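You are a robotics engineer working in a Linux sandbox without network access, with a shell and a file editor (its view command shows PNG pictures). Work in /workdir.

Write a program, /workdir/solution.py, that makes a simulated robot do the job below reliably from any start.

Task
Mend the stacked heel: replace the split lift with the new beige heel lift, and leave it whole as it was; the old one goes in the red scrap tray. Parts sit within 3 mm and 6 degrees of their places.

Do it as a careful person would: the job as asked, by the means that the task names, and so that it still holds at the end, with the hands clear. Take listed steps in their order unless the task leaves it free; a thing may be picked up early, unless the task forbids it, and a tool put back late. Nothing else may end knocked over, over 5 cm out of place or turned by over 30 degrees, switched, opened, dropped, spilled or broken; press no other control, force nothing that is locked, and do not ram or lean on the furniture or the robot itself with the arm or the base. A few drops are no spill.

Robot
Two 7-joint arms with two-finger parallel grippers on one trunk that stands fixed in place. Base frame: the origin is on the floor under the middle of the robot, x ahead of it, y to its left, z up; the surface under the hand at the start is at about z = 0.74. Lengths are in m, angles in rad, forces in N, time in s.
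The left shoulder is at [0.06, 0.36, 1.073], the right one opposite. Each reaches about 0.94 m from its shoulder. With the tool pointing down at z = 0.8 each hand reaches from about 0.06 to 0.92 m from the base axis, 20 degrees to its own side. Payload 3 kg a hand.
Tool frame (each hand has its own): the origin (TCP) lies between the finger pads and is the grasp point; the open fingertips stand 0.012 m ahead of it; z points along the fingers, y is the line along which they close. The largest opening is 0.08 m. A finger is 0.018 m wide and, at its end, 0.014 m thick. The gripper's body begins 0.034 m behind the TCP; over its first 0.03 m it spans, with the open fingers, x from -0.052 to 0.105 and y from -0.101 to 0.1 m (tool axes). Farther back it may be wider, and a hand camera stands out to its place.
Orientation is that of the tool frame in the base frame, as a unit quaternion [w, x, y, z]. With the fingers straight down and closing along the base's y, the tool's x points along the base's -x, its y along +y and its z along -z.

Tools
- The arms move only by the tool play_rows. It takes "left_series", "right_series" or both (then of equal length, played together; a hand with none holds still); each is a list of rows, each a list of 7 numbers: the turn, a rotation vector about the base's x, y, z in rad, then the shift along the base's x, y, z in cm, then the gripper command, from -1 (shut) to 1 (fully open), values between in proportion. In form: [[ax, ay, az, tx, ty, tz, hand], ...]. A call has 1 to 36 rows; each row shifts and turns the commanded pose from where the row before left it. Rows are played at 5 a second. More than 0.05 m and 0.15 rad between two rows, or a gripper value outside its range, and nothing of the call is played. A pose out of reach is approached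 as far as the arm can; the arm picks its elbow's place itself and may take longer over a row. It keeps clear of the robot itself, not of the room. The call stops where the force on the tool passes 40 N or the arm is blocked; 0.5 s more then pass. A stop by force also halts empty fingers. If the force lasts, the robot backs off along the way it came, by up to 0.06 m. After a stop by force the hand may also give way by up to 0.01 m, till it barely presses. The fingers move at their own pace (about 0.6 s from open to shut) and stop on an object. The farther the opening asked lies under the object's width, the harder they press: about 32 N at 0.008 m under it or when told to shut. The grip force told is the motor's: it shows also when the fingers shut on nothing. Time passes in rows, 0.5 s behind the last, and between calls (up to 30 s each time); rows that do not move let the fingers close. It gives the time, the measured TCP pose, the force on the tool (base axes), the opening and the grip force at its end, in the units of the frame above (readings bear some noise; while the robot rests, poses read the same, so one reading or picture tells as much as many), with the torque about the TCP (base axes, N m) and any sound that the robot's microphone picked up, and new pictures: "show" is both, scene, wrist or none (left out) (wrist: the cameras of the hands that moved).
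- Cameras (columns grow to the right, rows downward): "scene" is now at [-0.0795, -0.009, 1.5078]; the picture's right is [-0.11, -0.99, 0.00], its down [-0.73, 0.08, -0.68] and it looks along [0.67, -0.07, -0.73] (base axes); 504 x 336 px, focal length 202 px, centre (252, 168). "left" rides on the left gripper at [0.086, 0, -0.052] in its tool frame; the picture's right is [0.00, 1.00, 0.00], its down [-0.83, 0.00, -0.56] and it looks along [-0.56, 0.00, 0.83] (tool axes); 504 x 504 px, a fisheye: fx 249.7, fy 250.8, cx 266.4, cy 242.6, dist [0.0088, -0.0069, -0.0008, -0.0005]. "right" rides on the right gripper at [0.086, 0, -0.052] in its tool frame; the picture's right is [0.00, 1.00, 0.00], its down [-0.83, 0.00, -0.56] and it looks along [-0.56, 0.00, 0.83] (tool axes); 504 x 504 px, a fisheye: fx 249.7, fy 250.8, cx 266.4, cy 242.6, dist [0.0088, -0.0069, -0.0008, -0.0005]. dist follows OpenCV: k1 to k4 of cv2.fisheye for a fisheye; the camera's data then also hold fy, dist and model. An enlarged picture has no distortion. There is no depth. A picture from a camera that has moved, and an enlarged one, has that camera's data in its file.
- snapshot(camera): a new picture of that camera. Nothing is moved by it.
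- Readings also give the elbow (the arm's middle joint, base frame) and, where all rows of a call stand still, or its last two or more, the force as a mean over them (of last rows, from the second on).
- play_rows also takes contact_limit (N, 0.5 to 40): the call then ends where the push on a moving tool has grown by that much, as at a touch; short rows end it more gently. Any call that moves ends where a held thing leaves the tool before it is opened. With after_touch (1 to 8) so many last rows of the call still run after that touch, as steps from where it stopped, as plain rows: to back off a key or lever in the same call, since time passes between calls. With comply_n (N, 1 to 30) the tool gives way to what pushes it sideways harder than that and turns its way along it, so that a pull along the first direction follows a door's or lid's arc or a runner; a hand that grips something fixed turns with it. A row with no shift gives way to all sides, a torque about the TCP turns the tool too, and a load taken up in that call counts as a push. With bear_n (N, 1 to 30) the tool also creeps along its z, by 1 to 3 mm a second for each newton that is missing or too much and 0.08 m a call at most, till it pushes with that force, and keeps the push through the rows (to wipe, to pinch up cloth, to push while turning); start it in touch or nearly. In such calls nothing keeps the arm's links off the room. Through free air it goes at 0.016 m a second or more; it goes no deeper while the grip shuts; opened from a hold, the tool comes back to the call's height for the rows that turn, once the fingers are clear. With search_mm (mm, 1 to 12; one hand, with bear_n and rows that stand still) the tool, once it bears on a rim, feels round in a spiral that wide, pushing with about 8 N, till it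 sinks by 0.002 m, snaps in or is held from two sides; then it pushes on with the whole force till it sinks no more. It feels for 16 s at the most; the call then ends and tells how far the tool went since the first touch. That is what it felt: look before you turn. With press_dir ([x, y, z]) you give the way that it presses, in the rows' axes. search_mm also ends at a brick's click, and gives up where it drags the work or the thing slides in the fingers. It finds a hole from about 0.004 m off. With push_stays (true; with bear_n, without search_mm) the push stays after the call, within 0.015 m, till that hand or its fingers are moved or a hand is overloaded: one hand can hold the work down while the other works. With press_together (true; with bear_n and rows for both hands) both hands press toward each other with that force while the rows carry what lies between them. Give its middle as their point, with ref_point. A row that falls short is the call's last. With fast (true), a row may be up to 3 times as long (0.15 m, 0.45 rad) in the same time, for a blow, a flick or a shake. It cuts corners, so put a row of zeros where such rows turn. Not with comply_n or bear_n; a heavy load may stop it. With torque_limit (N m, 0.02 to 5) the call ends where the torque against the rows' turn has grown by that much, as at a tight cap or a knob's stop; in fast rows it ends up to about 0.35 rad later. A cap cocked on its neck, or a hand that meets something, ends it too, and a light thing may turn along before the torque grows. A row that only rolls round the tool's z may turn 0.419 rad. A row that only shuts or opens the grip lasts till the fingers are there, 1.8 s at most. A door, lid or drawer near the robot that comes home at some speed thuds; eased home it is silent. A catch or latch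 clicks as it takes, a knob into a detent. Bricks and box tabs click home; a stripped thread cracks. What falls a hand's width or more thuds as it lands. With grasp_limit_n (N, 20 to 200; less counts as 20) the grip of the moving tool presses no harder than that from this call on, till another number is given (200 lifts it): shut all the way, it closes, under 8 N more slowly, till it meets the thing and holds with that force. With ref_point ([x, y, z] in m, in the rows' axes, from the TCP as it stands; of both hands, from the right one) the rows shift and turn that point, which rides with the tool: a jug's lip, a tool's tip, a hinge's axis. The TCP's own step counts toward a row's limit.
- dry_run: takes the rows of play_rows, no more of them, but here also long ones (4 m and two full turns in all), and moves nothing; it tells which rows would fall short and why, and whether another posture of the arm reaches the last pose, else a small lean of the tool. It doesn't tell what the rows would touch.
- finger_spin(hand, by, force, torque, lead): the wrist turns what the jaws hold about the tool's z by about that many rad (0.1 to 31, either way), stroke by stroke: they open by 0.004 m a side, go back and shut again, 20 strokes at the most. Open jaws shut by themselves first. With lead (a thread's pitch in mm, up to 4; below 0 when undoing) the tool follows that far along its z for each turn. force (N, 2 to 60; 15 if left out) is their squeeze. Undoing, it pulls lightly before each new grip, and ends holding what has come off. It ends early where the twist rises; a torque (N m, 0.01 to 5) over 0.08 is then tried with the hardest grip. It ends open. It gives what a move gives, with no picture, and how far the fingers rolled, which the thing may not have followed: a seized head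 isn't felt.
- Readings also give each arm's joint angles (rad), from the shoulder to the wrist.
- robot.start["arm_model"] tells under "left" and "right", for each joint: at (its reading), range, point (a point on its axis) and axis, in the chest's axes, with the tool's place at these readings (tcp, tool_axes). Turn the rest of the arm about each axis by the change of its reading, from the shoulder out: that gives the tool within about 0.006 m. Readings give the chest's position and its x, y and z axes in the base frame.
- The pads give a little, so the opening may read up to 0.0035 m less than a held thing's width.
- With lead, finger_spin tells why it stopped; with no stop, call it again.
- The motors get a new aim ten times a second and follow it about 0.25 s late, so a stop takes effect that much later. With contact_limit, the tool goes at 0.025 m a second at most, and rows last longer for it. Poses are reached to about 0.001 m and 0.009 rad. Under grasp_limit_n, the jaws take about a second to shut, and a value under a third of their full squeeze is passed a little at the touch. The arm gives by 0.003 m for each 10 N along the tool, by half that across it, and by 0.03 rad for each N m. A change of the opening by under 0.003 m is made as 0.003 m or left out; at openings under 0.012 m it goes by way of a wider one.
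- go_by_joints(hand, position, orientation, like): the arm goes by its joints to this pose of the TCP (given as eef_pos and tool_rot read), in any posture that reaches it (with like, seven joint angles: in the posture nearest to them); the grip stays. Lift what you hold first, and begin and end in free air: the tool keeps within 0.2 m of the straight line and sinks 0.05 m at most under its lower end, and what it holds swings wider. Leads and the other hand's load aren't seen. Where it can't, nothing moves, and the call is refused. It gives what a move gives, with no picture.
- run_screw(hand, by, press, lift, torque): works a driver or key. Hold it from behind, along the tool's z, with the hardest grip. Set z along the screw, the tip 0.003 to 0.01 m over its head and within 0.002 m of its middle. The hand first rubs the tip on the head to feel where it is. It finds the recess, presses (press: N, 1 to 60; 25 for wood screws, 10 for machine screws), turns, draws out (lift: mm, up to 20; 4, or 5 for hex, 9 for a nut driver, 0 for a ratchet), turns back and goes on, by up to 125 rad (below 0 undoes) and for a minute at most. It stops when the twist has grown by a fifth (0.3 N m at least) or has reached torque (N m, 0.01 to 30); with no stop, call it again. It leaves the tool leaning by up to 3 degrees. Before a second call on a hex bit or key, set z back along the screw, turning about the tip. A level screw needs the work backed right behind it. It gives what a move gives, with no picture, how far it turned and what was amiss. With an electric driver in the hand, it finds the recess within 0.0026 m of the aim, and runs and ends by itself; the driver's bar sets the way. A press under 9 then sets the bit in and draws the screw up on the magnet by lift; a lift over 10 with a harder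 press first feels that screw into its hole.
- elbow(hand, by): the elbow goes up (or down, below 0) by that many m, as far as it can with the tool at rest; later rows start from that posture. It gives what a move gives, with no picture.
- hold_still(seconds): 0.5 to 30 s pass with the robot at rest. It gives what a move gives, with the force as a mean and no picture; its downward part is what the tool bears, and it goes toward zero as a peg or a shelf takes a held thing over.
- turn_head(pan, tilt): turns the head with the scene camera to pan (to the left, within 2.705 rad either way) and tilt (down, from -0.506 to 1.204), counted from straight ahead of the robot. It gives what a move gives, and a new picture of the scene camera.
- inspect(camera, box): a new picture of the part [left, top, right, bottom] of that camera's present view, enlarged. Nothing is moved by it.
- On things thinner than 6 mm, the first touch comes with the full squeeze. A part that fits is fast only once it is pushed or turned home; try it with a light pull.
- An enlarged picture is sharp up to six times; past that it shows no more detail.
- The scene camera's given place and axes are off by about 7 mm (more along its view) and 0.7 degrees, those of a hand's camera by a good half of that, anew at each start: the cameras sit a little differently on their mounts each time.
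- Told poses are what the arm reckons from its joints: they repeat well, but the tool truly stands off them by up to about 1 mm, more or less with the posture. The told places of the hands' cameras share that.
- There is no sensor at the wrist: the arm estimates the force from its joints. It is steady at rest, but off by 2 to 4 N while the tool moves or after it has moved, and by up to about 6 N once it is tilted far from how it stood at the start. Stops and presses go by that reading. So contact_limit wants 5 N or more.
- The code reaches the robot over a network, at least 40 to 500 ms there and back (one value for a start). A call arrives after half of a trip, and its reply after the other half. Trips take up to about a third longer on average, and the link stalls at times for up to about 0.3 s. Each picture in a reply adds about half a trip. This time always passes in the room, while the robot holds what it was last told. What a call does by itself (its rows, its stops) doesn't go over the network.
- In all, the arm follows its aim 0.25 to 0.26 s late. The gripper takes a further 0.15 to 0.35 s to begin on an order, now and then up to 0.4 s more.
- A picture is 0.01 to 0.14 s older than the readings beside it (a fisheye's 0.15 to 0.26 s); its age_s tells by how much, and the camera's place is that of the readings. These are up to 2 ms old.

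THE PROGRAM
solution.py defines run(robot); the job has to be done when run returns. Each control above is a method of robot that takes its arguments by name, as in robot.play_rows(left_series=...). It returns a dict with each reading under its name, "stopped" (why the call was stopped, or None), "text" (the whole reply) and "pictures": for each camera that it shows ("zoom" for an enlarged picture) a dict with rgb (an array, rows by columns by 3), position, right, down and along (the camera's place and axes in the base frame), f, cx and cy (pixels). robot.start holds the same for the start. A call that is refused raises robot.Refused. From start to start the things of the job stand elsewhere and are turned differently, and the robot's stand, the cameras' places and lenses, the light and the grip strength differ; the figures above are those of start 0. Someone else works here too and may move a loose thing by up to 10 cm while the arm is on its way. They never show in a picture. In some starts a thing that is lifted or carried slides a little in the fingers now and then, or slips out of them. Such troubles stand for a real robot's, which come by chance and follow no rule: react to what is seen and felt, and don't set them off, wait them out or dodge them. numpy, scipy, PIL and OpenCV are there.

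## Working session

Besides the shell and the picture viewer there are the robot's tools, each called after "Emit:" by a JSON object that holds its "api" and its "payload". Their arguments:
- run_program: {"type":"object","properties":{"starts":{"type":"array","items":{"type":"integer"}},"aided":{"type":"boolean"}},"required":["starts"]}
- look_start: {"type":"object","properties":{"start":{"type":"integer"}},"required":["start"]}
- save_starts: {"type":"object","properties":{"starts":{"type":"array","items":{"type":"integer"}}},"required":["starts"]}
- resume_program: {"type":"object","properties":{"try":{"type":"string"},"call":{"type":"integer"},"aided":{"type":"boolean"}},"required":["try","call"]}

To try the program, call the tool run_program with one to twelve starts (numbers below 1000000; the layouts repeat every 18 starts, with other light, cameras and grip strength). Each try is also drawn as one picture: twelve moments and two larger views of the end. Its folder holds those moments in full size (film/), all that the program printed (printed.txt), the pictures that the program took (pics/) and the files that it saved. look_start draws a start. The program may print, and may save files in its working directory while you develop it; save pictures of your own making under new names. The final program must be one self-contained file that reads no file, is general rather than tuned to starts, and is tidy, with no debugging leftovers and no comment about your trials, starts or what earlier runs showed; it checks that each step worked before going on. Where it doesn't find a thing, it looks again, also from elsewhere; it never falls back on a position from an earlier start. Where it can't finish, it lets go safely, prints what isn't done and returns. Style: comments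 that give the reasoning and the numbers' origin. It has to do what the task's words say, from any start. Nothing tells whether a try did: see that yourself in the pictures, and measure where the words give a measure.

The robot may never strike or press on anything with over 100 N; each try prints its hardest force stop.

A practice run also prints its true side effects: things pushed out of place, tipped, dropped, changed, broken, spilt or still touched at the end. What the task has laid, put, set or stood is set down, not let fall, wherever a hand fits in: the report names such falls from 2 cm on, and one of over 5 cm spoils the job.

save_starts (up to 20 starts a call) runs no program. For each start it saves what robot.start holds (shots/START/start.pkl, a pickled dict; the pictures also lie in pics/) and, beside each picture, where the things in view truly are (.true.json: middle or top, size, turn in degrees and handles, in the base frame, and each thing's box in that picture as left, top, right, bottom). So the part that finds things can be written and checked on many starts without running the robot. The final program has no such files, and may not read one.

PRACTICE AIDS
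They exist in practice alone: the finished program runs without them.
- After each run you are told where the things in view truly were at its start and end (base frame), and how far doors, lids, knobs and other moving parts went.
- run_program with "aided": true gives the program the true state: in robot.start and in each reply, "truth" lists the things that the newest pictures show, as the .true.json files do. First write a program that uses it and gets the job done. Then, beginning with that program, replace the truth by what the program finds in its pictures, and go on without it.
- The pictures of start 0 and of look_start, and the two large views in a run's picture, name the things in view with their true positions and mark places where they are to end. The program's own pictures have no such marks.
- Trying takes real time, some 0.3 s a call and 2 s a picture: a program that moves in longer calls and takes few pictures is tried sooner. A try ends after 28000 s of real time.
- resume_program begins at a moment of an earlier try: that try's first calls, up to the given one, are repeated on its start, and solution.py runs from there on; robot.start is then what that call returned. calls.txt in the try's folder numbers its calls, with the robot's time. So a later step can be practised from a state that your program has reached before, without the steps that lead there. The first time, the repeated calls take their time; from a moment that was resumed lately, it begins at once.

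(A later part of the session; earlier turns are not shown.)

```bash
cd /workdir && cut -c1-210 runs/011_start1/log.txt | head -230
```

```text
truth [('heel lift', [0.474, -0.152, 0.744], 30.0), ('rubber top piece', [0.57, -0.08, 0.876], 0.0), ('heel leaflet', [0.586, 0.127, 0.873], -10.0), ('scrap tray', [0.79, -0.23, 0.755], 0.0)]
>clear_the_view
  #1 t1.6 l 5  T(0.4058 0.0570 1.2000 y0 t0) w0.0801 F [0.2, 0.9, -0.8] J    
  #2 t5.3 l 15  T(0.3498 0.5496 1.1996 y0 t0) w0.0801 F [-0.6, -0.6, -1.4] J [0.2, -0.8, -0.6, 2.3, -0.4, 1.6, -0.2]   
  #3 t7.0 r 5  T(0.5752 -0.3530 1.1502 y0 t0) w0.0801 F [-1.5, 0.9, -0.1] J    
>find_heel
  #4 t9.7 r 0  T(0.5806 -0.0217 1.1500 y-0 t11) w0.0801 F [-0.2, 0.3, 0.5] J [0.4, 0.3, 0.2, 1.4, 0.1, 1.6, 0.6]   
  #5 t11.6 r 2  T(0.5796 -0.0194 1.1501 y-0 t11) w0.0801 F [-0.4, 0.0, -0.4] J    
  >find_stand
    >find_border
    <find_border (P(0.5675 -0.0798 0.7400 y0.5 t0.0), 0.76065856)
  <find_stand P(0.5675 -0.0798 0.7400 y0.5 t0.0)
  #7 t14.5 r 7  T(0.5076 -0.0805 0.9801 y1 t0) w0.0801 F [0.4, 0.2, 1.6] J    
  FIT001 rubber top piece 5 ['UNCALIBRATED'] P(0.5653 -0.0765 0.8846 y0.2 t0.1) q0.58 err [-4.7  3.5  4.6] yaw 0.2 true tilt 0 tint [-0.14 -0.3  -0.94]
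>calibrate
  #9 t16.7 r 3  T(0.5061 -0.0774 0.9801 y0 t0) w0.0801 F [0.4, 0.5, 1.0] J    
  #10 t17.8 r 2  T(0.5061 -0.0775 0.9801 y0 t0) w0.0801 F [0.1, 0.5, 1.0] J    
  FIT002 rubber top piece 5 ['UNCALIBRATED'] P(0.5655 -0.0765 0.8844 y0.6 t0.1) q0.59 err [-4.5  3.5  4.4] yaw 0.6 true tilt 0 tint [-0.14 -0.3  -0.81]
  #12 t22.0 r 13  T(0.5656 -0.0758 0.9144 y81 t0) w0.0801 F [-0.6, 0.3, 1.0] J [0.3, 0.3, 0.2, 2.1, -0.1, 0.8, -0.8]   
  #13 t23.1 r 2  T(0.5656 -0.0758 0.9146 y80 t0) w0.0801 F [-0.7, 0.2, 1.2] J    
  FIT003 rubber top piece 5 ['UNCALIBRATED'] P(0.5654 -0.0809 0.8843 y0.3 t0.1) q0.75 err [-4.6 -0.9  4.3] yaw 0.3 true tilt 0 tint [-0.1  -0.22 -1.93]
  #15 t28.6 r 19  T(0.5653 -0.0760 0.9147 y-45 t0) w0.0801 F [0.4, 0.6, 0.1] J [0.5, 0.3, -0.0, 2.1, 0.0, 0.7, 1.3]   
  #16 t29.7 r 2  T(0.5653 -0.0760 0.9147 y-45 t0) w0.0801 F [0.2, 0.6, -0.1] J    
  FIT004 rubber top piece 5 ['UNCALIBRATED'] P(0.5693 -0.0745 0.8842 y0.3 t0.0) q0.70 err [-0.7  5.5  4.2] yaw 0.3 true tilt 0 tint [-0.13 -0.29 -1.12]
  #18 t33.2 r 9  T(0.5653 -0.0773 0.9103 y0 t0) w0.0801 F [-1.1, 0.1, -0.1] J [0.4, 0.3, 0.1, 2.1, -0.0, 0.7, 0.5]   
  #19 t34.3 r 2  T(0.5653 -0.0772 0.9103 y0 t0) w0.0801 F [-1.0, 0.1, 0.0] J    
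  FIT005 rubber top piece 5 ['UNCALIBRATED'] P(0.5659 -0.0757 0.8845 y0.9 t0.1) q0.72 err [-4.1  4.3  4.5] yaw 0.9 true tilt 0 tint [-0.13 -0.27 -1.5 ]
  >calibrated
  <calibrated (P(-0.0044 -0.0005 0.0046 y-0.2 t0.7), P(0.5689 -0.0787 0.8805 y0.8 t0.0), 0.6503)
  >touch_top 0.0120
    #21 t36.5 r 3  T(0.5684 -0.0783 0.9127 y1 t0) w0.0801 F [-1.3, -0.1, 0.5] J    
    #22 t38.0 r 1  T(0.5685 -0.0783 0.9129 y1 t0) w0.0000 F [-1.5, -0.2, 0.4] J    
    #23 t39.3 r 3  T(0.5694 -0.0784 0.9049 y1 t0) w0.0000 F [-1.4, -0.5, 0.9] J    
    #24 t43.4 r 26 {'contact_limit': 6} T(0.5692 -0.0784 0.8928 y1 t0) w0.0000 F [-1.1, -0.5, 0.7] J [0.4, 0.3, 0.1, 2.1, -0.0, 0.7, 0.5] STOP stopped in row 17 (right hand): the force on the tool changed by as
    #25 t45.1 r 5  T(0.5688 -0.0792 0.9122 y1 t1) w0.0000 F [-1.5, -0.3, 1.0] J    
  <touch_top 0.8928
  >calibrated
  <calibrated (P(-0.0044 -0.0009 0.0052 y-0.2 t0.7), P(0.5689 -0.0787 0.8798 y0.8 t0.0), 0.6501)
>survey
  #26 t46.6 r 1  T(0.5688 -0.0792 0.9121 y1 t1) w0.0801 F [-1.8, -0.4, 0.9] J    
  #27 t48.5 r 6  T(0.5692 -0.0790 1.0404 y1 t1) w0.0801 F [-0.9, 0.4, -0.2] J    
  #28 t50.1 r 4  T(0.5483 -0.0789 1.1094 y1 t0) w0.0801 F [-0.7, 0.7, 0.0] J    
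  >find_leaflet
    >find_border
    <find_border (P(0.5673 0.0330 0.7398 y-9.6 t0.0), 1.0)
  <find_leaflet P(0.5673 0.0330 0.7398 y-9.6 t0.0)
  >find_tray
    >find_border
    <find_border (P(0.7906 -0.2296 0.7398 y1.1 t0.0), 0.96814466)
  <find_tray P(0.7906 -0.2296 0.7398 y1.1 t0.0)
>search new beige lift [ 0.4489 -0.1287  0.7398]
  #30 t52.0 r 1  T(0.5484 -0.0788 1.1093 y1 t0) w0.0801 F [-0.4, 0.7, 0.1] J    
  >overlook [ 0.4489 -0.1287  0.7398] 0.0000
    #31 t54.3 r 8  T(0.4892 -0.1284 0.9805 y-0 t0) w0.0801 F [-1.4, -0.1, 0.7] J    
  >spot_plates
  <spot_plates (P(0.4732 -0.1532 0.7478 y30.0 t0.0), P(0.6382 -0.0392 0.7478 y0.0 t0.0), P(0.6397 -0.0572 0.7478 y20.0 t0.0), P(0.5932 -0.0722 0.7478 y110.0 t0.0))
  >looks_like  new beige lift P(0.4732 -0.1532 0.7478 y30.0 t0.0)
  <looks_like True
  >measure new beige lift P(0.4732 -0.1532 0.7478 y30.0 t0.0)
    FIT006 new beige lift 1 ['FLAT'] P(0.4733 -0.1523 0.7478 y29.9 t0.1) q0.89 err [-0.7 -0.4 -0.2] yaw -0.1 true tilt 0 tint [ 0.02 -0.04 -0.12]
  <measure P(0.4733 -0.1523 0.7478 y29.9 t0.1)
>transfer rubber top piece 
  >take_off rubber top piece
    #34 t57.2 r 1  T(0.4892 -0.1283 0.9804 y-0 t0) w0.0621 F [-1.2, 0.1, 0.8] J    
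    #35 t59.3 r 7  T(0.5685 -0.0789 0.9021 y1 t0) w0.0621 F [-0.7, 0.1, -0.5] J    
    #36 t60.7 r 3  T(0.5694 -0.0792 0.8962 y1 t1) w0.0621 F [-0.1, -0.4, 0.3] J    
    #37 t63.2 r 9 {'contact_limit': 6} T(0.5686 -0.0786 0.8857 y1 t0) w0.0621 F [-1.0, -0.5, 1.2] J [0.4, 0.4, 0.1, 2.1, -0.1, 0.7, 0.5]   
    #38 t64.5 r 3  T(0.5686 -0.0787 0.8859 y1 t0) w0.0621 F [-1.2, 0.0, 1.4] J    
    #39 t65.8 r 3  T(0.5686 -0.0786 0.8858 y1 t0) w0.0621 F [-1.1, -0.1, 1.6] J    
    #40 t67.1 r 3  T(0.5696 -0.0787 0.8858 y1 t0) w0.0621 F [-1.0, -0.2, 1.2] J    
    FIT007 rubber top piece 5 ['ON_PINS'] P(0.5689 -0.0786 0.8798 y0.7 t0.0) q0.58 err [-1.1  1.4 -0.2] yaw 0.7 true tilt 0 tint [-0.1  -0.22 -1.96]
    >close_on rubber top piece P(0.5689 -0.0786 0.8798 y0.7 t0.0) 0.0441
      #42 t69.8 r 1  T(0.5695 -0.0789 0.8859 y1 t0) w0.0432 F [-1.1, -0.9, 0.6] J    
    <close_on True
    #43 t73.7 r 16  T(0.5697 -0.0786 0.9012 y1 t0) w0.0432 F [-0.9, 0.4, 0.1] J [0.4, 0.3, 0.1, 2.1, -0.0, 0.7, 0.5]  pop 
    #44 t75.2 r 3  T(0.5696 -0.0785 0.9051 y1 t0) w0.0432 F [-1.3, 1.2, 0.1] J    
  <take_off True
  >park rubber top piece
    >parking_place
    <parking_place T(0.3795 -0.0737 0.7539 y1 t0)
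    #45 t78.6 r 13  T(0.3789 -0.0732 0.7986 y1 t0) w0.0432 F [-0.7, 0.2, 0.2] J [0.6, 0.3, 0.1, 2.6, -0.2, 0.3, 0.8]   
    >set_down rubber top piece T(0.3795 -0.0737 0.7539 y1 t0)
      #46 t80.5 r 6  T(0.3801 -0.0745 0.7653 y1 t0) w0.0432 F [-1.0, 0.5, 0.1] J    
      #47 t81.8 r 3  T(0.3792 -0.0732 0.7664 y1 t0) w0.0432 F [-1.1, 0.3, 0.0] J    
      #48 t83.1 r 3  T(0.3792 -0.0731 0.7652 y1 t0) w0.0432 F [-1.1, 0.4, 0.2] J    
      #49 t86.5 r 17 {'contact_limit': 6} T(0.3797 -0.0738 0.7533 y1 t0) w0.0432 F [-0.6, 0.7, 1.1] J [0.6, 0.4, 0.1, 2.6, -0.2, 0.1, 0.9] STOP stopped in row 13 (right hand): the force on the tool changed by a
      #50 t88.1 r 1  T(0.3798 -0.0738 0.7533 y1 t0) w0.0502 F [-0.5, 0.7, 1.1] J    
      #51 t90.2 r 7  T(0.3792 -0.0735 0.7986 y1 t0) w0.0502 F [-0.4, 0.3, 0.0] J    
      >measure rubber top piece P(0.3791 -0.0738 0.7472 y0.7 t0.0)
        FIT008 rubber top piece 1 ['FLAT'] P(0.3791 -0.0737 0.7477 y0.5 t0.1) q0.98 err [-0.9  0.3 -0.3] yaw 0.5 true tilt 0 tint [-0.13 -0.27 -1.25]
      <measure P(0.3791 -0.0737 0.7477 y0.5 t0.1)
  <park True
>transfer red lift 
  >take_off red lift
    #53 t92.1 r 1  T(0.3792 -0.0735 0.7986 y1 t0) w0.0641 F [-0.5, 0.3, 0.1] J    
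    #54 t95.0 r 11  T(0.5694 -0.0785 0.9027 y1 t0) w0.0641 F [-0.1, -0.1, -0.4] J [0.4, 0.3, 0.1, 2.1, -0.1, 0.7, 0.5]   
    #55 t96.5 r 4  T(0.5688 -0.0783 0.8878 y1 t0) w0.0641 F [-0.1, 1.4, 0.8] J    
    #56 t99.0 r 9 {'contact_limit': 6} T(0.5692 -0.0783 0.8783 y0 t0) w0.0641 F [0.8, 0.3, 1.0] J [0.4, 0.4, 0.1, 2.1, -0.1, 0.7, 0.5]   
    #57 t100.3 r 3  T(0.5681 -0.0792 0.8772 y1 t0) w0.0641 F [1.2, -0.3, 1.0] J    
    #58 t101.7 r 3  T(0.5694 -0.0785 0.8785 y1 t0) w0.0641 F [0.7, -0.5, 0.6] J    
    #59 t103.0 r 3  T(0.5692 -0.0783 0.8771 y1 t0) w0.0641 F [1.0, -0.3, 0.9] J    
    FIT009 red lift 4 ['ON_PINS'] P(0.5687 -0.0785 0.8718 y0.6 t0.0) q0.83 err [-1.3  1.4 -0.2] yaw 0.6 true tilt 0 tint [ 0.42 -0.18 -1.69]
    >close_on red lift P(0.5688 -0.0786 0.8718 y0.6 t0.0) 0.0461
      #61 t105.7 r 1  T(0.5692 -0.0784 0.8772 y0 t0) w0.0456 F [0.9, -0.5, 0.8] J    
    <close_on True
    #62 t109.6 r 16  T(0.5688 -0.0783 0.8928 y0 t0) w0.0456 F [0.0, 0.2, -0.4] J [0.4, 0.3, 0.1, 2.1, -0.1, 0.7, 0.5]   
    #63 t111.3 r 5  T(0.5688 -0.0784 0.9042 y0 t0) w0.0456 F [-0.6, -0.7, 0.2] J    
  <take_off True
  >park red lift
    >parking_place
    <parking_place T(0.5743 -0.2687 0.7532 y0 t0)
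    #64 t114.7 r 13  T(0.5745 -0.2684 0.7980 y0 t0) w0.0456 F [0.1, 0.6, 0.1] J [0.2, 0.4, 0.0, 2.3, -0.0, 0.4, 0.2]   
    >set_down red lift T(0.5743 -0.2687 0.7532 y0 t0)
      #65 t116.6 r 6  T(0.5742 -0.2693 0.7654 y0 t0) w0.0456 F [0.5, 0.8, 0.5] J    
      #66 t118.0 r 3  T(0.5743 -0.2684 0.7653 y0 t0) w0.0456 F [0.3, 0.8, 0.5] J    
      #67 t119.3 r 3  T(0.5743 -0.2683 0.7653 y0 t0) w0.0456 F [0.2, 1.0, 0.3] J    
      #68 t122.8 r 18 {'contact_limit': 6} T(0.5747 -0.2690 0.7535 y0 t0) w0.0456 F [-1.2, 1.1, 2.1] J [0.2, 0.6, 0.0, 2.3, -0.0, 0.3, 0.2] STOP stopped in row 14 (right hand): the force on the tool changed by 
      #69 t124.1 r 1  T(0.5746 -0.2691 0.7535 y0 t0) w0.0525 F [-1.4, 1.2, 1.9] J    
      #70 t126.2 r 7  T(0.5741 -0.2690 0.7985 y0 t0) w0.0525 F [-1.3, 0.2, -0.4] J    
      >measure red lift P(0.5743 -0.2690 0.7481 y0.6 t0.0)
        FIT010 red lift 1 ['FLAT'] P(0.5743 -0.2689 0.7478 y0.7 t0.1) q0.93 err [-0.7  1.1 -0.2] yaw 0.7 true tilt 0 tint [ 0.34 -0.25 -0.85]
      <measure P(0.5743 -0.2689 0.7478 y0.7 t0.1)
  <park True
>transfer cream lift 
  >take_off cream lift
    #72 t128.2 r 1  T(0.5741 -0.2690 0.7984 y0 t0) w0.0677 F [-1.3, 0.1, -0.6] J    
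    #73 t131.6 r 13  T(0.5688 -0.0788 0.9023 y1 t0) w0.0677 F [-0.2, 1.6, 1.1] J [0.4, 0.3, 0.1, 2.1, -0.1, 0.7, 0.5]   
    #74 t133.3 r 5  T(0.5685 -0.0778 0.8797 y1 t0) w0.0677 F [-1.1, 1.0, 1.1] J    
    #75 t135.8 r 9 {'contact_limit': 6} T(0.5687 -0.0785 0.8705 y1 t0) w0.0677 F [-0.7, 0.6, 0.7] J [0.4, 0.4, 0.1, 2.1, -0.1, 0.7, 0.5]   
    #76 t137.1 r 3  T(0.5684 -0.0783 0.8696 y0 t0) w0.0677 F [-0.7, 0.1, 0.8] J    
    #77 t138.4 r 3  T(0.5694 -0.0793 0.8697 y1 t0) w0.0677 F [-0.3, 1.3, -0.6] J    
    #78 t139.7 r 3  T(0.5689 -0.0789 0.8698 y1 t0) w0.0677 F [-0.1, 1.3, -0.6] J    
    FIT011 cream lift 3 ['ON_PINS'] P(0.5689 -0.0779 0.8638 y0.8 t0.0) q0.70 err [-1.1  1.1 -0.2] yaw 0.8 true tilt 0 tint [-0.05 -0.07 -0.95]
    >close_on cream lift P(0.5689 -0.0785 0.8638 y0.7 t0.0) 0.0492
      #80 t142.3 r 1  T(0.5693 -0.0786 0.8697 y1 t0) w0.0490 F [-1.2, 0.8, -0.7] J    
    <close_on True
    #81 t146.2 r 16  T(0.5687 -0.0785 0.8847 y1 t0) w0.0490 F [-0.6, 0.2, -0.9] J [0.4, 0.4, 0.1, 2.1, -0.1, 0.7, 0.5]   
    #82 t148.2 r 6  T(0.5687 -0.0785 0.9053 y1 t0) w0.0490 F [0.9, 0.9, 0.2] J    
  <take_off True
  >park cream lift
    >parking_place
    <parking_place T(0.4843 -0.2537 0.7537 y1 t0)
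    #83 t151.7 r 13  T(0.4839 -0.2535 0.7982 y1 t0) w0.0490 F [0.1, -0.3, 0.0] J [0.2, 0.3, 0.0, 2.6, -0.0, 0.3, 0.3]   
    >set_down cream lift T(0.4843 -0.2537 0.7537 y1 t0)
      #84 t153.6 r 6  T(0.4843 -0.2534 0.7660 y1 t0) w0.0490 F [-0.3, 0.6, 2.1] J    
      #85 t154.9 r 3  T(0.4843 -0.2534 0.7661 y1 t0) w0.0490 F [-0.1, 0.6, 1.8] J    
      #86 t156.2 r 3  T(0.4842 -0.2546 0.7649 y1 t0) w0.0490 F [0.0, 0.6, 1.7] J    
      #87 t159.6 r 17 {'contact_limit': 6} T(0.4848 -0.2533 0.7539 y1 t0) w0.0490 F [-0.8, 0.6, 1.8] J [0.2, 0.4, 0.0, 2.6, -0.1, 0.2, 0.3] STOP stopped in row 13 (right hand): the force on the tool changed by 
      #88 t161.1 r 1  T(0.4848 -0.2534 0.7539 y1 t0) w0.0559 F [-1.0, 0.4, 1.7] J    
      #89 t163.2 r 7  T(0.4842 -0.2533 0.7986 y1 t0) w0.0559 F [-0.9, -0.9, 0.5] J    
      >measure cream lift P(0.4844 -0.2533 0.7480 y0.8 t0.0)
        FIT012 cream lift 1 ['FLAT'] P(0.4846 -0.2558 0.7478 y1.4 t0.1) q0.91 err [-0.4  1.2 -0.2] yaw 0.4 true tilt 0 tint [-0.08 -0.11 -0.22]
      <measure P(0.4846 -0.2558 0.7478 y1.4 t0.1)
  <park True
>transfer brown lift 
  >take_off brown lift
    #91 t164.9 r 1  T(0.4842 -0.2533 0.7985 y1 t0) w0.0711 F [-0.8, -0.7, 0.8] J    
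    #92 t168.3 r 13  T(0.5689 -0.0777 0.9025 y1 t0) w0.0711 F [-0.3, -0.1, 0.8] J [0.4, 0.3, 0.1, 2.1, -0.1, 0.7, 0.5]   
    #93 t170.2 r 6  T(0.5690 -0.0785 0.8719 y1 t0) w0.0711 F [0.2, 0.2, 1.6] J    
    #94 t172.7 r 9 {'contact_limit': 6} T(0.5689 -0.0786 0.8620 y1 t0) w0.0711 F [0.9, 1.0, 0.6] J [0.4, 0.4, 0.1, 2.1, -0.1, 0.6, 0.6]   
    #95 t174.1 r 3  T(0.5689 -0.0786 0.8620 y1 t0) w0.0711 F [0.8, 1.0, 0.6] J    
    FIT013 brown lift 2 ['ON_PINS'] P(0.5690 -0.0785 0.8558 y0.6 t0.0) q0.75 err [-1.   1.5 -0.2] yaw 0.6 true tilt 0 tint [ 0.11 -0.09 -1.64]
    >close_on brown lift P(0.5689 -0.0785 0.8558 y0.6 t0.0) 0.0529
      #97 t176.8 r 1  T(0.5689 -0.0786 0.8620 y1 t0) w0.0524 F [0.6, 0.6, 0.5] J    
    <close_on True
    #98 t180.7 r 16  T(0.5691 -0.0790 0.8769 y1 t0) w0.0524 F [0.1, 0.9, 0.2] J [0.4, 0.4, 0.1, 2.1, -0.1, 0.7, 0.5]   
    #99 t183.0 r 8  T(0.5689 -0.0792 0.9054 y1 t0) w0.0524 F [0.4, 0.0, 0.6] J    
  <take_off True
  >park brown lift
    >parking_place
    <parking_place T(0.3639 0.0163 0.7540 y58 t0)
    #100 t186.9 r 14  T(0.3642 0.0162 0.7991 y58 t0) w0.0524 F [-0.5, 0.0, 0.1] J [0.5, 0.4, 0.3, 2.4, -0.3, 0.4, 0.1]   
    >set_down brown lift T(0.3639 0.0163 0.7540 y58 t0)
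      #101 t188.8 r 6  T(0.3642 0.0162 0.7659 y58 t0) w0.0524 F [-0.6, 0.8, 1.7] J    
      #102 t192.3 r 17 {'contact_limit': 6} T(0.3645 0.0170 0.7539 y58 t0) w0.0524 F [-1.2, -0.2, 4.4] J [0.6, 0.5, 0.2, 2.4, -0.4, 0.3, 0.2] STOP stopped in row 14 (right hand): the force on the tool changed b
      #103 t193.9 r 1  T(0.3640 0.0165 0.7540 y58 t0) w0.0593 F [0.6, 0.9, 0.7] J    
      #104 t196.0 r 7  T(0.3643 0.0160 0.7985 y58 t0) w0.0593 F [0.5, 0.1, 0.8] J    
      >measure brown lift P(0.3645 0.0170 0.7477 y57.9 t0.0)
        FIT014 brown lift 1 ['FLAT'] P(0.3633 0.0174 0.7479 y58.1 t0.1) q0.85 err [-1.7  0.4 -0.1] yaw 0.1 true tilt 0 tint [ 0.15 -0.05 -1.1 ]
      <measure P(0.3633 0.0174 0.7479 y58.1 t0.1)
  <park True
>transfer split lift 
  >take_off split lift
    #106 t197.8 r 1  T(0.3643 0.0161 0.7989 y58 t0) w0.0743 F [0.6, 0.1, 0.6] J    
    #107 t200.7 r 11  T(0.5681 -0.0783 0.9032 y1 t0) w0.0743 F [-1.0, 0.1, -0.4] J [0.4, 0.3, 0.1, 2.1, -0.1, 0.7, 0.5]   
    #108 t202.6 r 6  T(0.5691 -0.0783 0.8629 y1 t0) w0.0743 F [-0.5, 1.1, 0.7] J    
    #109 t205.1 r 9 {'contact_limit': 6} T(0.5692 -0.0786 0.8542 y1 t0) w0.0743 F [-1.0, 0.0, 0.4] J [0.4, 0.4, 0.1, 2.1, -0.1, 0.6, 0.5]   
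    #110 t206.4 r 3  T(0.5691 -0.0784 0.8534 y1 t0) w0.0743 F [-0.7, 0.0, 0.2] J    
    #111 t207.7 r 3  T(0.5685 -0.0786 0.8545 y1 t0) w0.0743 F [-0.6, 0.7, -0.4] J    
    #112 t209.1 r 3  T(0.5686 -0.0786 0.8533 y1 t0) w0.0743 F [-1.3, 0.7, -0.1] J    
    FIT015 split lift 1 ['ON_PINS'] P(0.5687 -0.0783 0.8478 y0.5 t0.1) q0.84 err [-1.3  1.7 -0.2] yaw 0.5 true tilt 0 tint [-0.09 -0.22 -1.37]
    >close_on split lift P(0.5689 -0.0785 0.8478 y0.6 t0.0) 0.0564
      #114 t211.6 r 1  T(0.5687 -0.0786 0.8533 y1 t0) w0.0561 F [-1.3, 0.6, 0.1] J    
    <close_on True
    #115 t215.5 r 16  T(0.5686 -0.0782 0.8687 y1 t0) w0.0561 F [-0.6, 0.0, 0.0] J [0.4, 0.4, 0.1, 2.1, -0.1, 0.7, 0.5]   
    #116 t218.2 r 10  T(0.5684 -0.0787 0.9045 y1 t0) w0.0561 F [-1.0, 1.3, 0.1] J [0.4, 0.3, 0.1, 2.1, -0.0, 0.7, 0.5]   
  <take_off True
  >scrap split lift
    >tray_place
      dry every row is in reach
    <tray_place T(0.7905 -0.2298 0.7573 y79 t0)
    #118 t223.2 r 17  T(0.7908 -0.2291 0.8473 y79 t0) w0.0561 F [0.1, 0.2, 1.2] J [0.0, 0.9, 0.2, 1.3, -0.2, 1.0, -1.1]   
    >find_tray
      >find_border
      <find_border (P(0.7894 -0.2260 0.7398 y2.1 t0.0), 0.83166564)
    <find_tray P(0.7894 -0.2260 0.7398 y2.1 t0.0)
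    >tray_place
      dry every row is in reach
    <tray_place T(0.7893 -0.2262 0.7573 y80 t0)
    #121 t225.7 r 4  T(0.7894 -0.2265 0.8021 y80 t0) w0.0561 F [1.0, -0.1, 0.0] J    
    >set_down split lift T(0.7893 -0.2262 0.7573 y80 t0)
      #122 t227.6 r 6  T(0.7893 -0.2259 0.7695 y80 t0) w0.0561 F [0.0, 0.5, 0.0] J    
      #123 t228.9 r 3  T(0.7893 -0.2259 0.7696 y80 t0) w0.0561 F [0.2, 0.5, 0.0] J    
      #124 t230.2 r 3  T(0.7902 -0.2261 0.7692 y79 t0) w0.0561 F [-0.5, 0.4, 0.0] J    
      #125 t233.8 r 17 {'contact_limit': 6} T(0.7891 -0.2260 0.7572 y80 t0) w0.0561 F [-0.3, 0.9, 0.4] J [0.0, 1.1, 0.2, 1.3, -0.2, 0.8, -1.1] STOP stopped in row 14 (right hand): the force on the tool changed 
      #126 t235.1 r 1  T(0.7891 -0.2260 0.7573 y80 t0) w0.0631 F [-0.2, 0.7, 0.4] J    
      #127 t237.2 r 7  T(0.7887 -0.2261 0.8026 y80 t0) w0.0631 F [-0.5, 0.8, -0.1] J    
      >measure split lift P(0.7891 -0.2258 0.7517 y79.9 t0.0)
        FIT016 split lift 1 ['FLAT'] P(0.7888 -0.2249 0.7519 y79.9 t0.1) q0.92 err [-1.2  1.1 -0.1] yaw 0.9 true tilt 0 tint [-0.08 -0.21 -1.1 ]
      <measure P(0.7888 -0.2249 0.7519 y79.9 t0.1)
  <scrap True
>transfer new beige lift 
  >pick_up new beige lift
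    >plan_grasp new beige lift P(0.4733 -0.1523 0.7478 y29.9 t0.1)
      dry every row is in reach
    <plan_grasp G(T(0.0000 0.0000 0.0060 y0 t0) o0.070)
    #130 t239.4 r 1  T(0.7887 -0.2260 0.8025 y80 t0) w0.0700 F [-0.5, 0.9, -0.2] J    
    #131 t244.0 r 19  T(0.4728 -0.1523 0.7987 y30 t0) w0.0700 F [-0.9, 1.1, 1.2] J [0.3, 0.3, 0.2, 2.5, -0.1, 0.3, 0.1]   
    >measure new beige lift P(0.4733 -0.1523 0.7478 y29.9 t0.1)
      FIT017 new beige lift 1 ['FLAT'] P(0.4734 -0.1512 0.7479 y30.2 t0.1) q0.82 err [-0.6  0.8 -0.1] yaw 0.2 true tilt 0 tint [ 0.08  0.06 -0.41]
```

View /workdir/runs/011_start1/film.png

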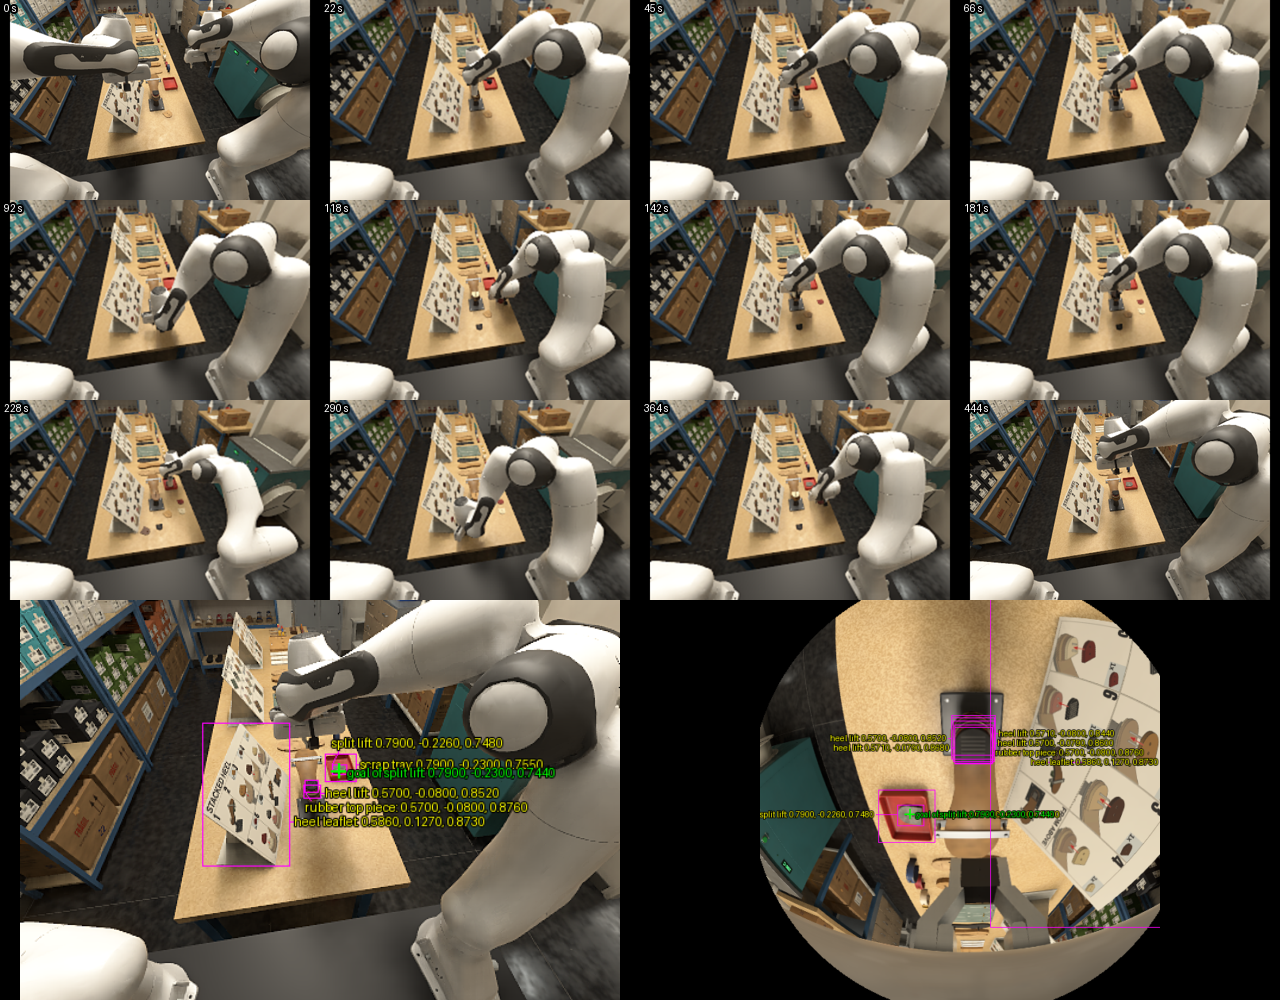

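```bash
cd /workdir && cut -c1-190 runs/011_start1/log.txt | sed 's/J \[[^]]*\]//; s/  */ /g' | sed -n '231,420p' | grep -v -E '^ ?[<>](close_on|measure|plan_grasp)|dry'
```

```text
 #133 t246.3 r 5 T(0.4739 -0.1516 0.7691 y30 t0) w0.0700 F [-0.6, 1.3, 1.1] J 
 #134 t247.7 r 3 T(0.4730 -0.1512 0.7701 y30 t0) w0.0700 F [-0.5, 1.2, 0.9] J 
 #135 t249.0 r 3 T(0.4735 -0.1508 0.7701 y30 t0) w0.0700 F [-0.4, 0.8, 0.8] J 
 #136 t251.9 r 11 {'contact_limit': 6} T(0.4738 -0.1513 0.7541 y30 t0) w0.0700 F [0.7, 0.8, 1.6] 
 #137 t253.5 r 1 T(0.4738 -0.1513 0.7541 y30 t0) w0.0558 F [0.8, 0.8, 1.6] J 
 #138 t255.6 r 7 T(0.4730 -0.1511 0.7988 y30 t0) w0.0558 F [-0.5, 0.4, -0.6] J 
 <pick_up True
 >thread new beige lift
 #139 t258.6 r 11 T(0.5693 -0.0784 0.9052 y0 t0) w0.0558 F [0.3, -0.2, 0.4] 
 >look_in_hand
 FIT018 new beige lift 1 ['IN_HAND'] P(0.5690 -0.0780 0.8988 y0.4 t0.3) q0.82 err [-1. 1. -0.2] yaw 0.4 true tilt 0 tint [ 0.09 0.1 -1.12]
 <look_in_hand True
 #141 t261.1 r 5 T(0.5694 -0.0788 0.8945 y1 t0) w0.0558 F [0.3, -0.2, 0.2] J 
 #142 t262.4 r 3 T(0.5693 -0.0786 0.8953 y0 t0) w0.0558 F [0.2, -0.8, -0.1] J 
 #143 t263.7 r 3 T(0.5692 -0.0798 0.8954 y0 t1) w0.0558 F [-0.6, -0.3, -0.6] J 
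 #144 t270.5 r 32 {'contact_limit': 6} T(0.5698 -0.0792 0.8544 y1 t1) w0.0558 F [-0.5, 0.1, 0.5] STOP stopped in row 31 (right hand): the force on t
 #145 t271.8 r 1 T(0.5698 -0.0792 0.8544 y1 t1) w0.0678 F [-0.6, 0.2, 0.8] J 
 #146 t274.1 r 8 T(0.5699 -0.0790 0.9050 y1 t1) w0.0678 F [-0.5, -0.9, -0.4] J 
 >is_seated new beige lift
 #147 t275.3 r 1 T(0.5699 -0.0790 0.9050 y1 t1) w0.0797 F [-0.4, -0.9, -0.5] J 
 #148 t276.6 r 3 T(0.5584 -0.0788 0.9116 y1 t0) w0.0797 F [0.3, 0.9, 0.6] J 
 FIT019 new beige lift 1 [] P(0.5693 -0.0789 0.8482 y0.4 t0.2) q0.87 err [-1.7 1.1 0.2] yaw 0.4 true tilt 0 tint [ 0.04 0.01 -0.28]
 <is_seated True
 <thread True
>transfer brown lift 
 >pick_up brown lift
 #151 t279.0 r 1 T(0.5585 -0.0788 0.9115 y0 t0) w0.0668 F [-0.1, 1.4, 0.6] J 
 #152 t281.9 r 11 T(0.3630 0.0176 0.7989 y58 t0) w0.0668 F [1.0, 0.2, 0.6] 
 FIT020 brown lift 1 ['FLAT'] P(0.3632 0.0170 0.7479 y58.0 t0.1) q0.81 err [-1.8 0. -0.1] yaw 0.0 true tilt 0 tint [ 0.16 -0.06 -1.12]
 #154 t284.3 r 5 T(0.3642 0.0171 0.7697 y58 t0) w0.0668 F [0.1, 0.4, 1.2] J 
 #155 t285.6 r 3 T(0.3631 0.0173 0.7699 y58 t0) w0.0668 F [-0.1, 0.2, 1.7] J 
 #156 t286.9 r 3 T(0.3631 0.0164 0.7699 y58 t0) w0.0668 F [0.9, 0.1, 1.4] J 
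 #157 t289.9 r 11 {'contact_limit': 6} T(0.3634 0.0173 0.7539 y58 t0) w0.0668 F [-0.3, 0.0, 1.7] 
 #158 t291.8 r 1 T(0.3633 0.0173 0.7540 y58 t0) w0.0524 F [-0.5, 0.0, 1.7] J 
 #159 t293.9 r 7 T(0.3629 0.0172 0.7989 y58 t0) w0.0524 F [-0.4, 1.2, -0.1] J 
 <pick_up True
 >thread brown lift
 #160 t297.6 r 14 T(0.5698 -0.0786 0.9042 y1 t0) w0.0524 F [-0.7, 0.1, 0.5] 
 >look_in_hand
 FIT021 brown lift 1 ['IN_HAND'] P(0.5696 -0.0782 0.8980 y1.0 t0.4) q0.80 err [-0.4 0.8 0. ] yaw 1.0 true tilt 0 tint [ 0.11 -0.1 -1.66]
 <look_in_hand True
 #162 t299.8 r 4 T(0.5687 -0.0787 0.8952 y0 t0) w0.0524 F [-0.7, -0.3, 0.3] J 
 #163 t301.1 r 3 T(0.5698 -0.0789 0.8952 y0 t0) w0.0524 F [-0.9, -0.2, 0.7] J 
 #164 t302.6 r 3 T(0.5686 -0.0787 0.8951 y0 t0) w0.0524 F [-1.2, -0.3, 0.2] J 
 #165 t308.7 r 27 {'contact_limit': 6} T(0.5691 -0.0789 0.8618 y0 t0) w0.0524 F [-0.5, 0.7, 2.1] STOP stopped in row 27 (right hand): the force on t
 #166 t309.8 r 1 T(0.5691 -0.0789 0.8617 y0 t0) w0.0643 F [-0.4, 1.0, 2.0] J 
 #167 t311.9 r 7 T(0.5688 -0.0791 0.9049 y0 t0) w0.0643 F [-0.1, 1.5, 0.0] J 
 >is_seated brown lift
 #168 t313.2 r 1 T(0.5688 -0.0791 0.9048 y0 t0) w0.0801 F [-0.2, 1.6, 0.0] J 
 #169 t314.6 r 3 T(0.5592 -0.0789 0.9115 y1 t0) w0.0801 F [0.0, 0.2, -0.5] J 
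 FIT022 brown lift 1 [] P(0.5682 -0.0788 0.8561 y0.5 t0.1) q0.85 err [-1.8 1.2 0.1] yaw 0.5 true tilt 0 tint [ 0.04 -0.2 -0.74]
 <is_seated True
 <thread True
>transfer cream lift 
 >pick_up cream lift
 #172 t316.8 r 1 T(0.5593 -0.0789 0.9114 y1 t0) w0.0631 F [-0.1, 0.3, -0.5] J 
 #173 t320.0 r 12 T(0.4841 -0.2554 0.7990 y1 t0) w0.0631 F [-0.2, -0.9, 0.6] 
 FIT023 cream lift 1 ['FLAT'] P(0.4846 -0.2557 0.7479 y1.4 t0.1) q0.94 err [-0.4 1.3 -0.1] yaw 0.4 true tilt 0 tint [-0.08 -0.12 -0.15]
 #175 t322.4 r 5 T(0.4852 -0.2559 0.7701 y1 t0) w0.0631 F [0.0, -1.1, 0.2] J 
 #176 t323.7 r 3 T(0.4839 -0.2558 0.7702 y2 t0) w0.0631 F [-0.5, -1.0, 0.3] J 
 #177 t325.0 r 3 T(0.4849 -0.2558 0.7699 y1 t0) w0.0631 F [-0.9, -0.1, 0.5] J 
 #178 t327.9 r 11 {'contact_limit': 6} T(0.4853 -0.2554 0.7534 y1 t0) w0.0631 F [-0.2, -0.6, 1.3] 
 #179 t329.8 r 1 T(0.4851 -0.2556 0.7537 y1 t0) w0.0490 F [-0.6, 0.0, -0.1] J 
 #180 t332.0 r 7 T(0.4849 -0.2555 0.7993 y1 t0) w0.0490 F [-0.3, -0.3, -0.2] J 
 <pick_up True
 >thread cream lift
 #181 t335.4 r 13 T(0.5694 -0.0781 0.9037 y1 t0) w0.0490 F [-0.6, 0.0, -0.2] 
 >look_in_hand
 FIT024 cream lift 1 ['IN_HAND'] P(0.5683 -0.0776 0.8978 y1.2 t0.3) q0.84 err [-1.7 1.4 -0.2] yaw 0.2 true tilt 0 tint [-0.05 -0.07 -0.94]
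 <look_in_hand True
 #183 t337.6 r 4 T(0.5704 -0.0793 0.8948 y0 t1) w0.0490 F [0.9, -0.5, -0.5] J 
 #184 t338.9 r 3 T(0.5704 -0.0793 0.8948 y0 t1) w0.0490 F [0.9, -0.5, -0.5] J 
 #185 t340.2 r 3 T(0.5693 -0.0788 0.8948 y0 t1) w0.0490 F [0.5, -0.4, -1.0] J 
 #186 t344.8 r 21 {'contact_limit': 6} T(0.5699 -0.0785 0.8696 y0 t0) w0.0490 F [-0.3, -0.3, 1.8] STOP stopped in row 19 (right hand): the force on 
 #187 t346.1 r 1 T(0.5699 -0.0785 0.8695 y0 t0) w0.0610 F [-0.4, 0.3, 0.6] J 
 #188 t348.1 r 6 T(0.5697 -0.0792 0.9045 y0 t0) w0.0610 F [-0.7, 0.6, 0.3] J 
 >is_seated cream lift
 #189 t349.4 r 1 T(0.5697 -0.0791 0.9044 y0 t0) w0.0801 F [-0.6, 0.5, 0.2] J 
 #190 t350.7 r 3 T(0.5590 -0.0786 0.9124 y0 t0) w0.0801 F [0.5, 0.6, 0.5] J 
 FIT025 cream lift 1 [] P(0.5688 -0.0781 0.8641 y0.4 t0.1) q0.94 err [-1.2 0.9 0.1] yaw 0.4 true tilt 0 tint [-0.09 -0.13 -0.16]
 <is_seated True
 <thread True
>transfer red lift 
 >pick_up red lift
 #193 t352.9 r 1 T(0.5591 -0.0786 0.9124 y0 t0) w0.0600 F [0.5, 0.5, 0.2] J 
 #194 t356.1 r 12 T(0.5735 -0.2684 0.7990 y1 t0) w0.0600 F [0.0, 0.7, 0.0] 
 FIT026 red lift 1 ['FLAT'] P(0.5741 -0.2689 0.7478 y0.6 t0.0) q0.90 err [-0.9 1.1 -0.2] yaw 0.6 true tilt 0 tint [ 0.35 -0.25 -0.91]
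 #196 t358.4 r 5 T(0.5742 -0.2694 0.7696 y1 t0) w0.0600 F [-0.6, 0.0, 1.4] J 
 #197 t359.7 r 3 T(0.5742 -0.2693 0.7696 y1 t0) w0.0600 F [-0.6, 0.0, 1.5] J 
 #198 t361.0 r 3 T(0.5744 -0.2683 0.7696 y1 t0) w0.0600 F [-0.1, 0.1, 1.1] J 
 #199 t363.7 r 10 {'contact_limit': 6} T(0.5747 -0.2693 0.7539 y1 t0) w0.0600 F [-0.6, 0.3, 1.9] 
 #200 t365.6 r 1 T(0.5747 -0.2688 0.7540 y1 t0) w0.0452 F [-0.6, 0.9, 0.6] J 
 #201 t367.7 r 7 T(0.5749 -0.2691 0.7985 y1 t0) w0.0452 F [-0.2, -0.3, 0.9] J 
 <pick_up True
 >thread red lift
 #202 t371.1 r 13 T(0.5688 -0.0791 0.9050 y1 t0) w0.0452 F [0.2, 1.0, 0.5] 
 >look_in_hand
 FIT027 red lift 1 ['IN_HAND'] P(0.5681 -0.0787 0.8986 y0.8 t0.2) q0.74 err [-0.9 1.3 -0.4] yaw 0.8 true tilt 0 tint [ 0.4 -0.18 -1.64]
 <look_in_hand True
 #204 t373.2 r 4 T(0.5695 -0.0783 0.8950 y1 t0) w0.0452 F [0.8, 0.0, 0.3] J 
 #205 t374.6 r 3 T(0.5696 -0.0793 0.8951 y0 t0) w0.0452 F [0.7, 0.0, 0.6] J 
 #206 t375.9 r 3 T(0.5698 -0.0785 0.8950 y1 t1) w0.0452 F [0.6, 0.3, 0.4] J 
 #207 t379.8 r 16 {'contact_limit': 6} T(0.5702 -0.0787 0.8778 y0 t0) w0.0452 F [-1.2, -0.8, 3.9] 
 #208 t381.5 r 1 T(0.5701 -0.0787 0.8777 y0 t0) w0.0573 F [-0.7, -0.6, -0.1] J 
 #209 t383.2 r 5 T(0.5700 -0.0787 0.9031 y0 t0) w0.0573 F [-0.2, 1.0, 0.4] J 
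 >is_seated red lift
 #210 t384.6 r 1 T(0.5700 -0.0788 0.9030 y0 t0) w0.0801 F [0.0, 0.9, 0.6] J 
 #211 t385.9 r 3 T(0.5587 -0.0791 0.9119 y0 t0) w0.0801 F [-0.1, 0.6, 0.8] J 
 FIT028 red lift 1 [] P(0.5693 -0.0782 0.8721 y0.6 t0.1) q0.75 err [-1.7 0.8 0.1] yaw 0.6 true tilt 0 tint [ 0.33 -0.26 -0.73]
 <is_seated True
 <thread True
>transfer rubber top piece 
 >pick_up rubber top piece
 #214 t388.0 r 1 T(0.5587 -0.0790 0.9119 y0 t0) w0.0580 F [-0.4, 0.5, 0.6] J 
 #215 t390.8 r 10 T(0.3793 -0.0725 0.7981 y1 t0) w0.0580 F [-0.4, 0.5, 0.6] 
 FIT029 rubber top piece 1 ['FLAT'] P(0.3793 -0.0739 0.7477 y0.6 t0.1) q0.97 err [-0.7 0.1 -0.3] yaw 0.6 true tilt 0 tint [-0.13 -0.27 -1.39]
 #217 t393.1 r 5 T(0.3797 -0.0740 0.7694 y1 t0) w0.0580 F [-0.5, 0.6, -0.3] J 
 #218 t394.4 r 3 T(0.3797 -0.0741 0.7694 y1 t0) w0.0580 F [-0.5, 0.7, -0.3] J 
 #219 t395.7 r 3 T(0.3791 -0.0742 0.7700 y1 t0) w0.0580 F [-1.0, 1.0, -0.7] J 
 #220 t398.6 r 11 {'contact_limit': 6} T(0.3792 -0.0739 0.7544 y1 t0) w0.0580 F [-1.0, 0.9, 1.7] 
 #221 t400.5 r 1 T(0.3793 -0.0739 0.7540 y1 t0) w0.0411 F [-1.1, 1.3, 0.3] J 
 #222 t402.6 r 7 T(0.3788 -0.0742 0.7991 y1 t0) w0.0411 F [-1.1, 0.1, -1.1] J 
 <pick_up True
 >thread rubber top piece
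 #223 t406.0 r 13 T(0.5694 -0.0779 0.9056 y1 t0) w0.0427 F [0.0, 1.3, 1.6] 
 >look_in_hand
 FIT030 rubber top piece 1 ['IN_HAND'] P(0.5696 -0.0775 0.8990 y0.7 t0.2) q0.80 err [-0.4 1.5 -1. ] yaw 0.7 true tilt 0 tint [-0.11 -0.24 -1.98]
 <look_in_hand True
 #225 t408.4 r 5 T(0.5689 -0.0789 0.8949 y1 t0) w0.0428 F [-0.9, 1.0, 1.8] J 
 #226 t409.7 r 3 T(0.5690 -0.0788 0.8953 y1 t0) w0.0428 F [-0.8, 0.7, 1.1] J 
 #227 t411.0 r 3 T(0.5690 -0.0788 0.8953 y1 t0) w0.0428 F [-0.8, 0.6, 0.9] J 
 #228 t413.4 r 10 {'contact_limit': 6} T(0.5689 -0.0786 0.8877 y1 t0) w0.0428 F [-0.1, 0.3, 1.4] STOP stopped in row 9 (right hand): the force on th
 #229 t415.8 r 8 {'bear_n': 25} T(0.5690 -0.0788 0.8866 y0 t0) w0.0428 F [-9.0, -4.3, 25.0] J snap 
 #230 t417.9 r 1 T(0.5690 -0.0789 0.8865 y0 t0) w0.0547 F [-0.1, 1.9, 0.6] J 
 #231 t419.4 r 4 T(0.5694 -0.0789 0.8936 y0 t0) w0.0547 F [0.1, 0.9, 0.1] J 
 >is_seated rubber top piece
 #232 t420.7 r 1 T(0.5692 -0.0788 0.8937 y1 t0) w0.0797 F [0.7, 0.7, -0.4] J 
 #233 t422.0 r 3 T(0.5586 -0.0786 0.9121 y1 t0) w0.0797 F [0.5, 0.5, 1.2] J 
 FIT031 rubber top piece 1 [] P(0.5693 -0.0783 0.8795 y0.5 t0.1) q0.87 err [-0.7 1.6 -0.5] yaw 0.5 true tilt 0 tint [-0.13 -0.28 -1.26]
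 <is_seated True
 <thread True
>press_home
 >touch_top 0.0060 25
 #235 t423.9 r 3 T(0.5685 -0.0789 0.9123 y1 t0) w0.0797 F [-0.5, 1.0, 1.2] J 
 #236 t425.6 r 1 T(0.5685 -0.0789 0.9123 y1 t0) w0.0000 F [-0.5, 0.9, 1.3] J 
 #237 t426.9 r 3 T(0.5692 -0.0780 0.8994 y1 t0) w0.0000 F [0.5, 1.1, 0.4] J 
 #238 t429.7 r 15 {'contact_limit': 6} T(0.5687 -0.0776 0.8926 y1 t0) w0.0000 F [0.5, 0.5, 1.3] STOP stopped in row 10 (right hand): the force on th
 #239 t432.4 r 10 {'bear_n': 25} T(0.5688 -0.0776 0.8925 y1 t0) w0.0000 F [-10.7, -5.2, 24.9] 
 #240 t434.1 r 5 T(0.5697 -0.0792 0.9022 y0 t0) w0.0000 F [0.6, -0.6, 1.3] J 
 <touch_top 0.8925
 >touch_top 0.0040
 #241 t435.4 r 3 T(0.5679 -0.0781 0.9126 y1 t0) w0.0000 F [-0.3, -0.6, 0.8] J 
 #242 t436.3 r 1 T(0.5679 -0.0780 0.9126 y1 t0) w0.0000 F [-0.3, -0.5, 0.7] J 
 #243 t437.6 r 3 T(0.5693 -0.0792 0.8962 y0 t0) w0.0000 F [0.5, -0.3, 0.4] J 
 #244 t440.1 r 10 {'contact_limit': 6} T(0.5695 -0.0779 0.8926 y0 t0) w0.0000 F [0.5, -0.2, 0.5] STOP stopped in row 9 (right hand): the force on th
 #245 t441.9 r 5 T(0.5692 -0.0786 0.9122 y0 t0) w0.0000 F [-0.3, -0.4, 1.2] J 
 <touch_top 0.8926
PRINT The heel is mended and the split lift lies in the scrap tray.
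>finish
```

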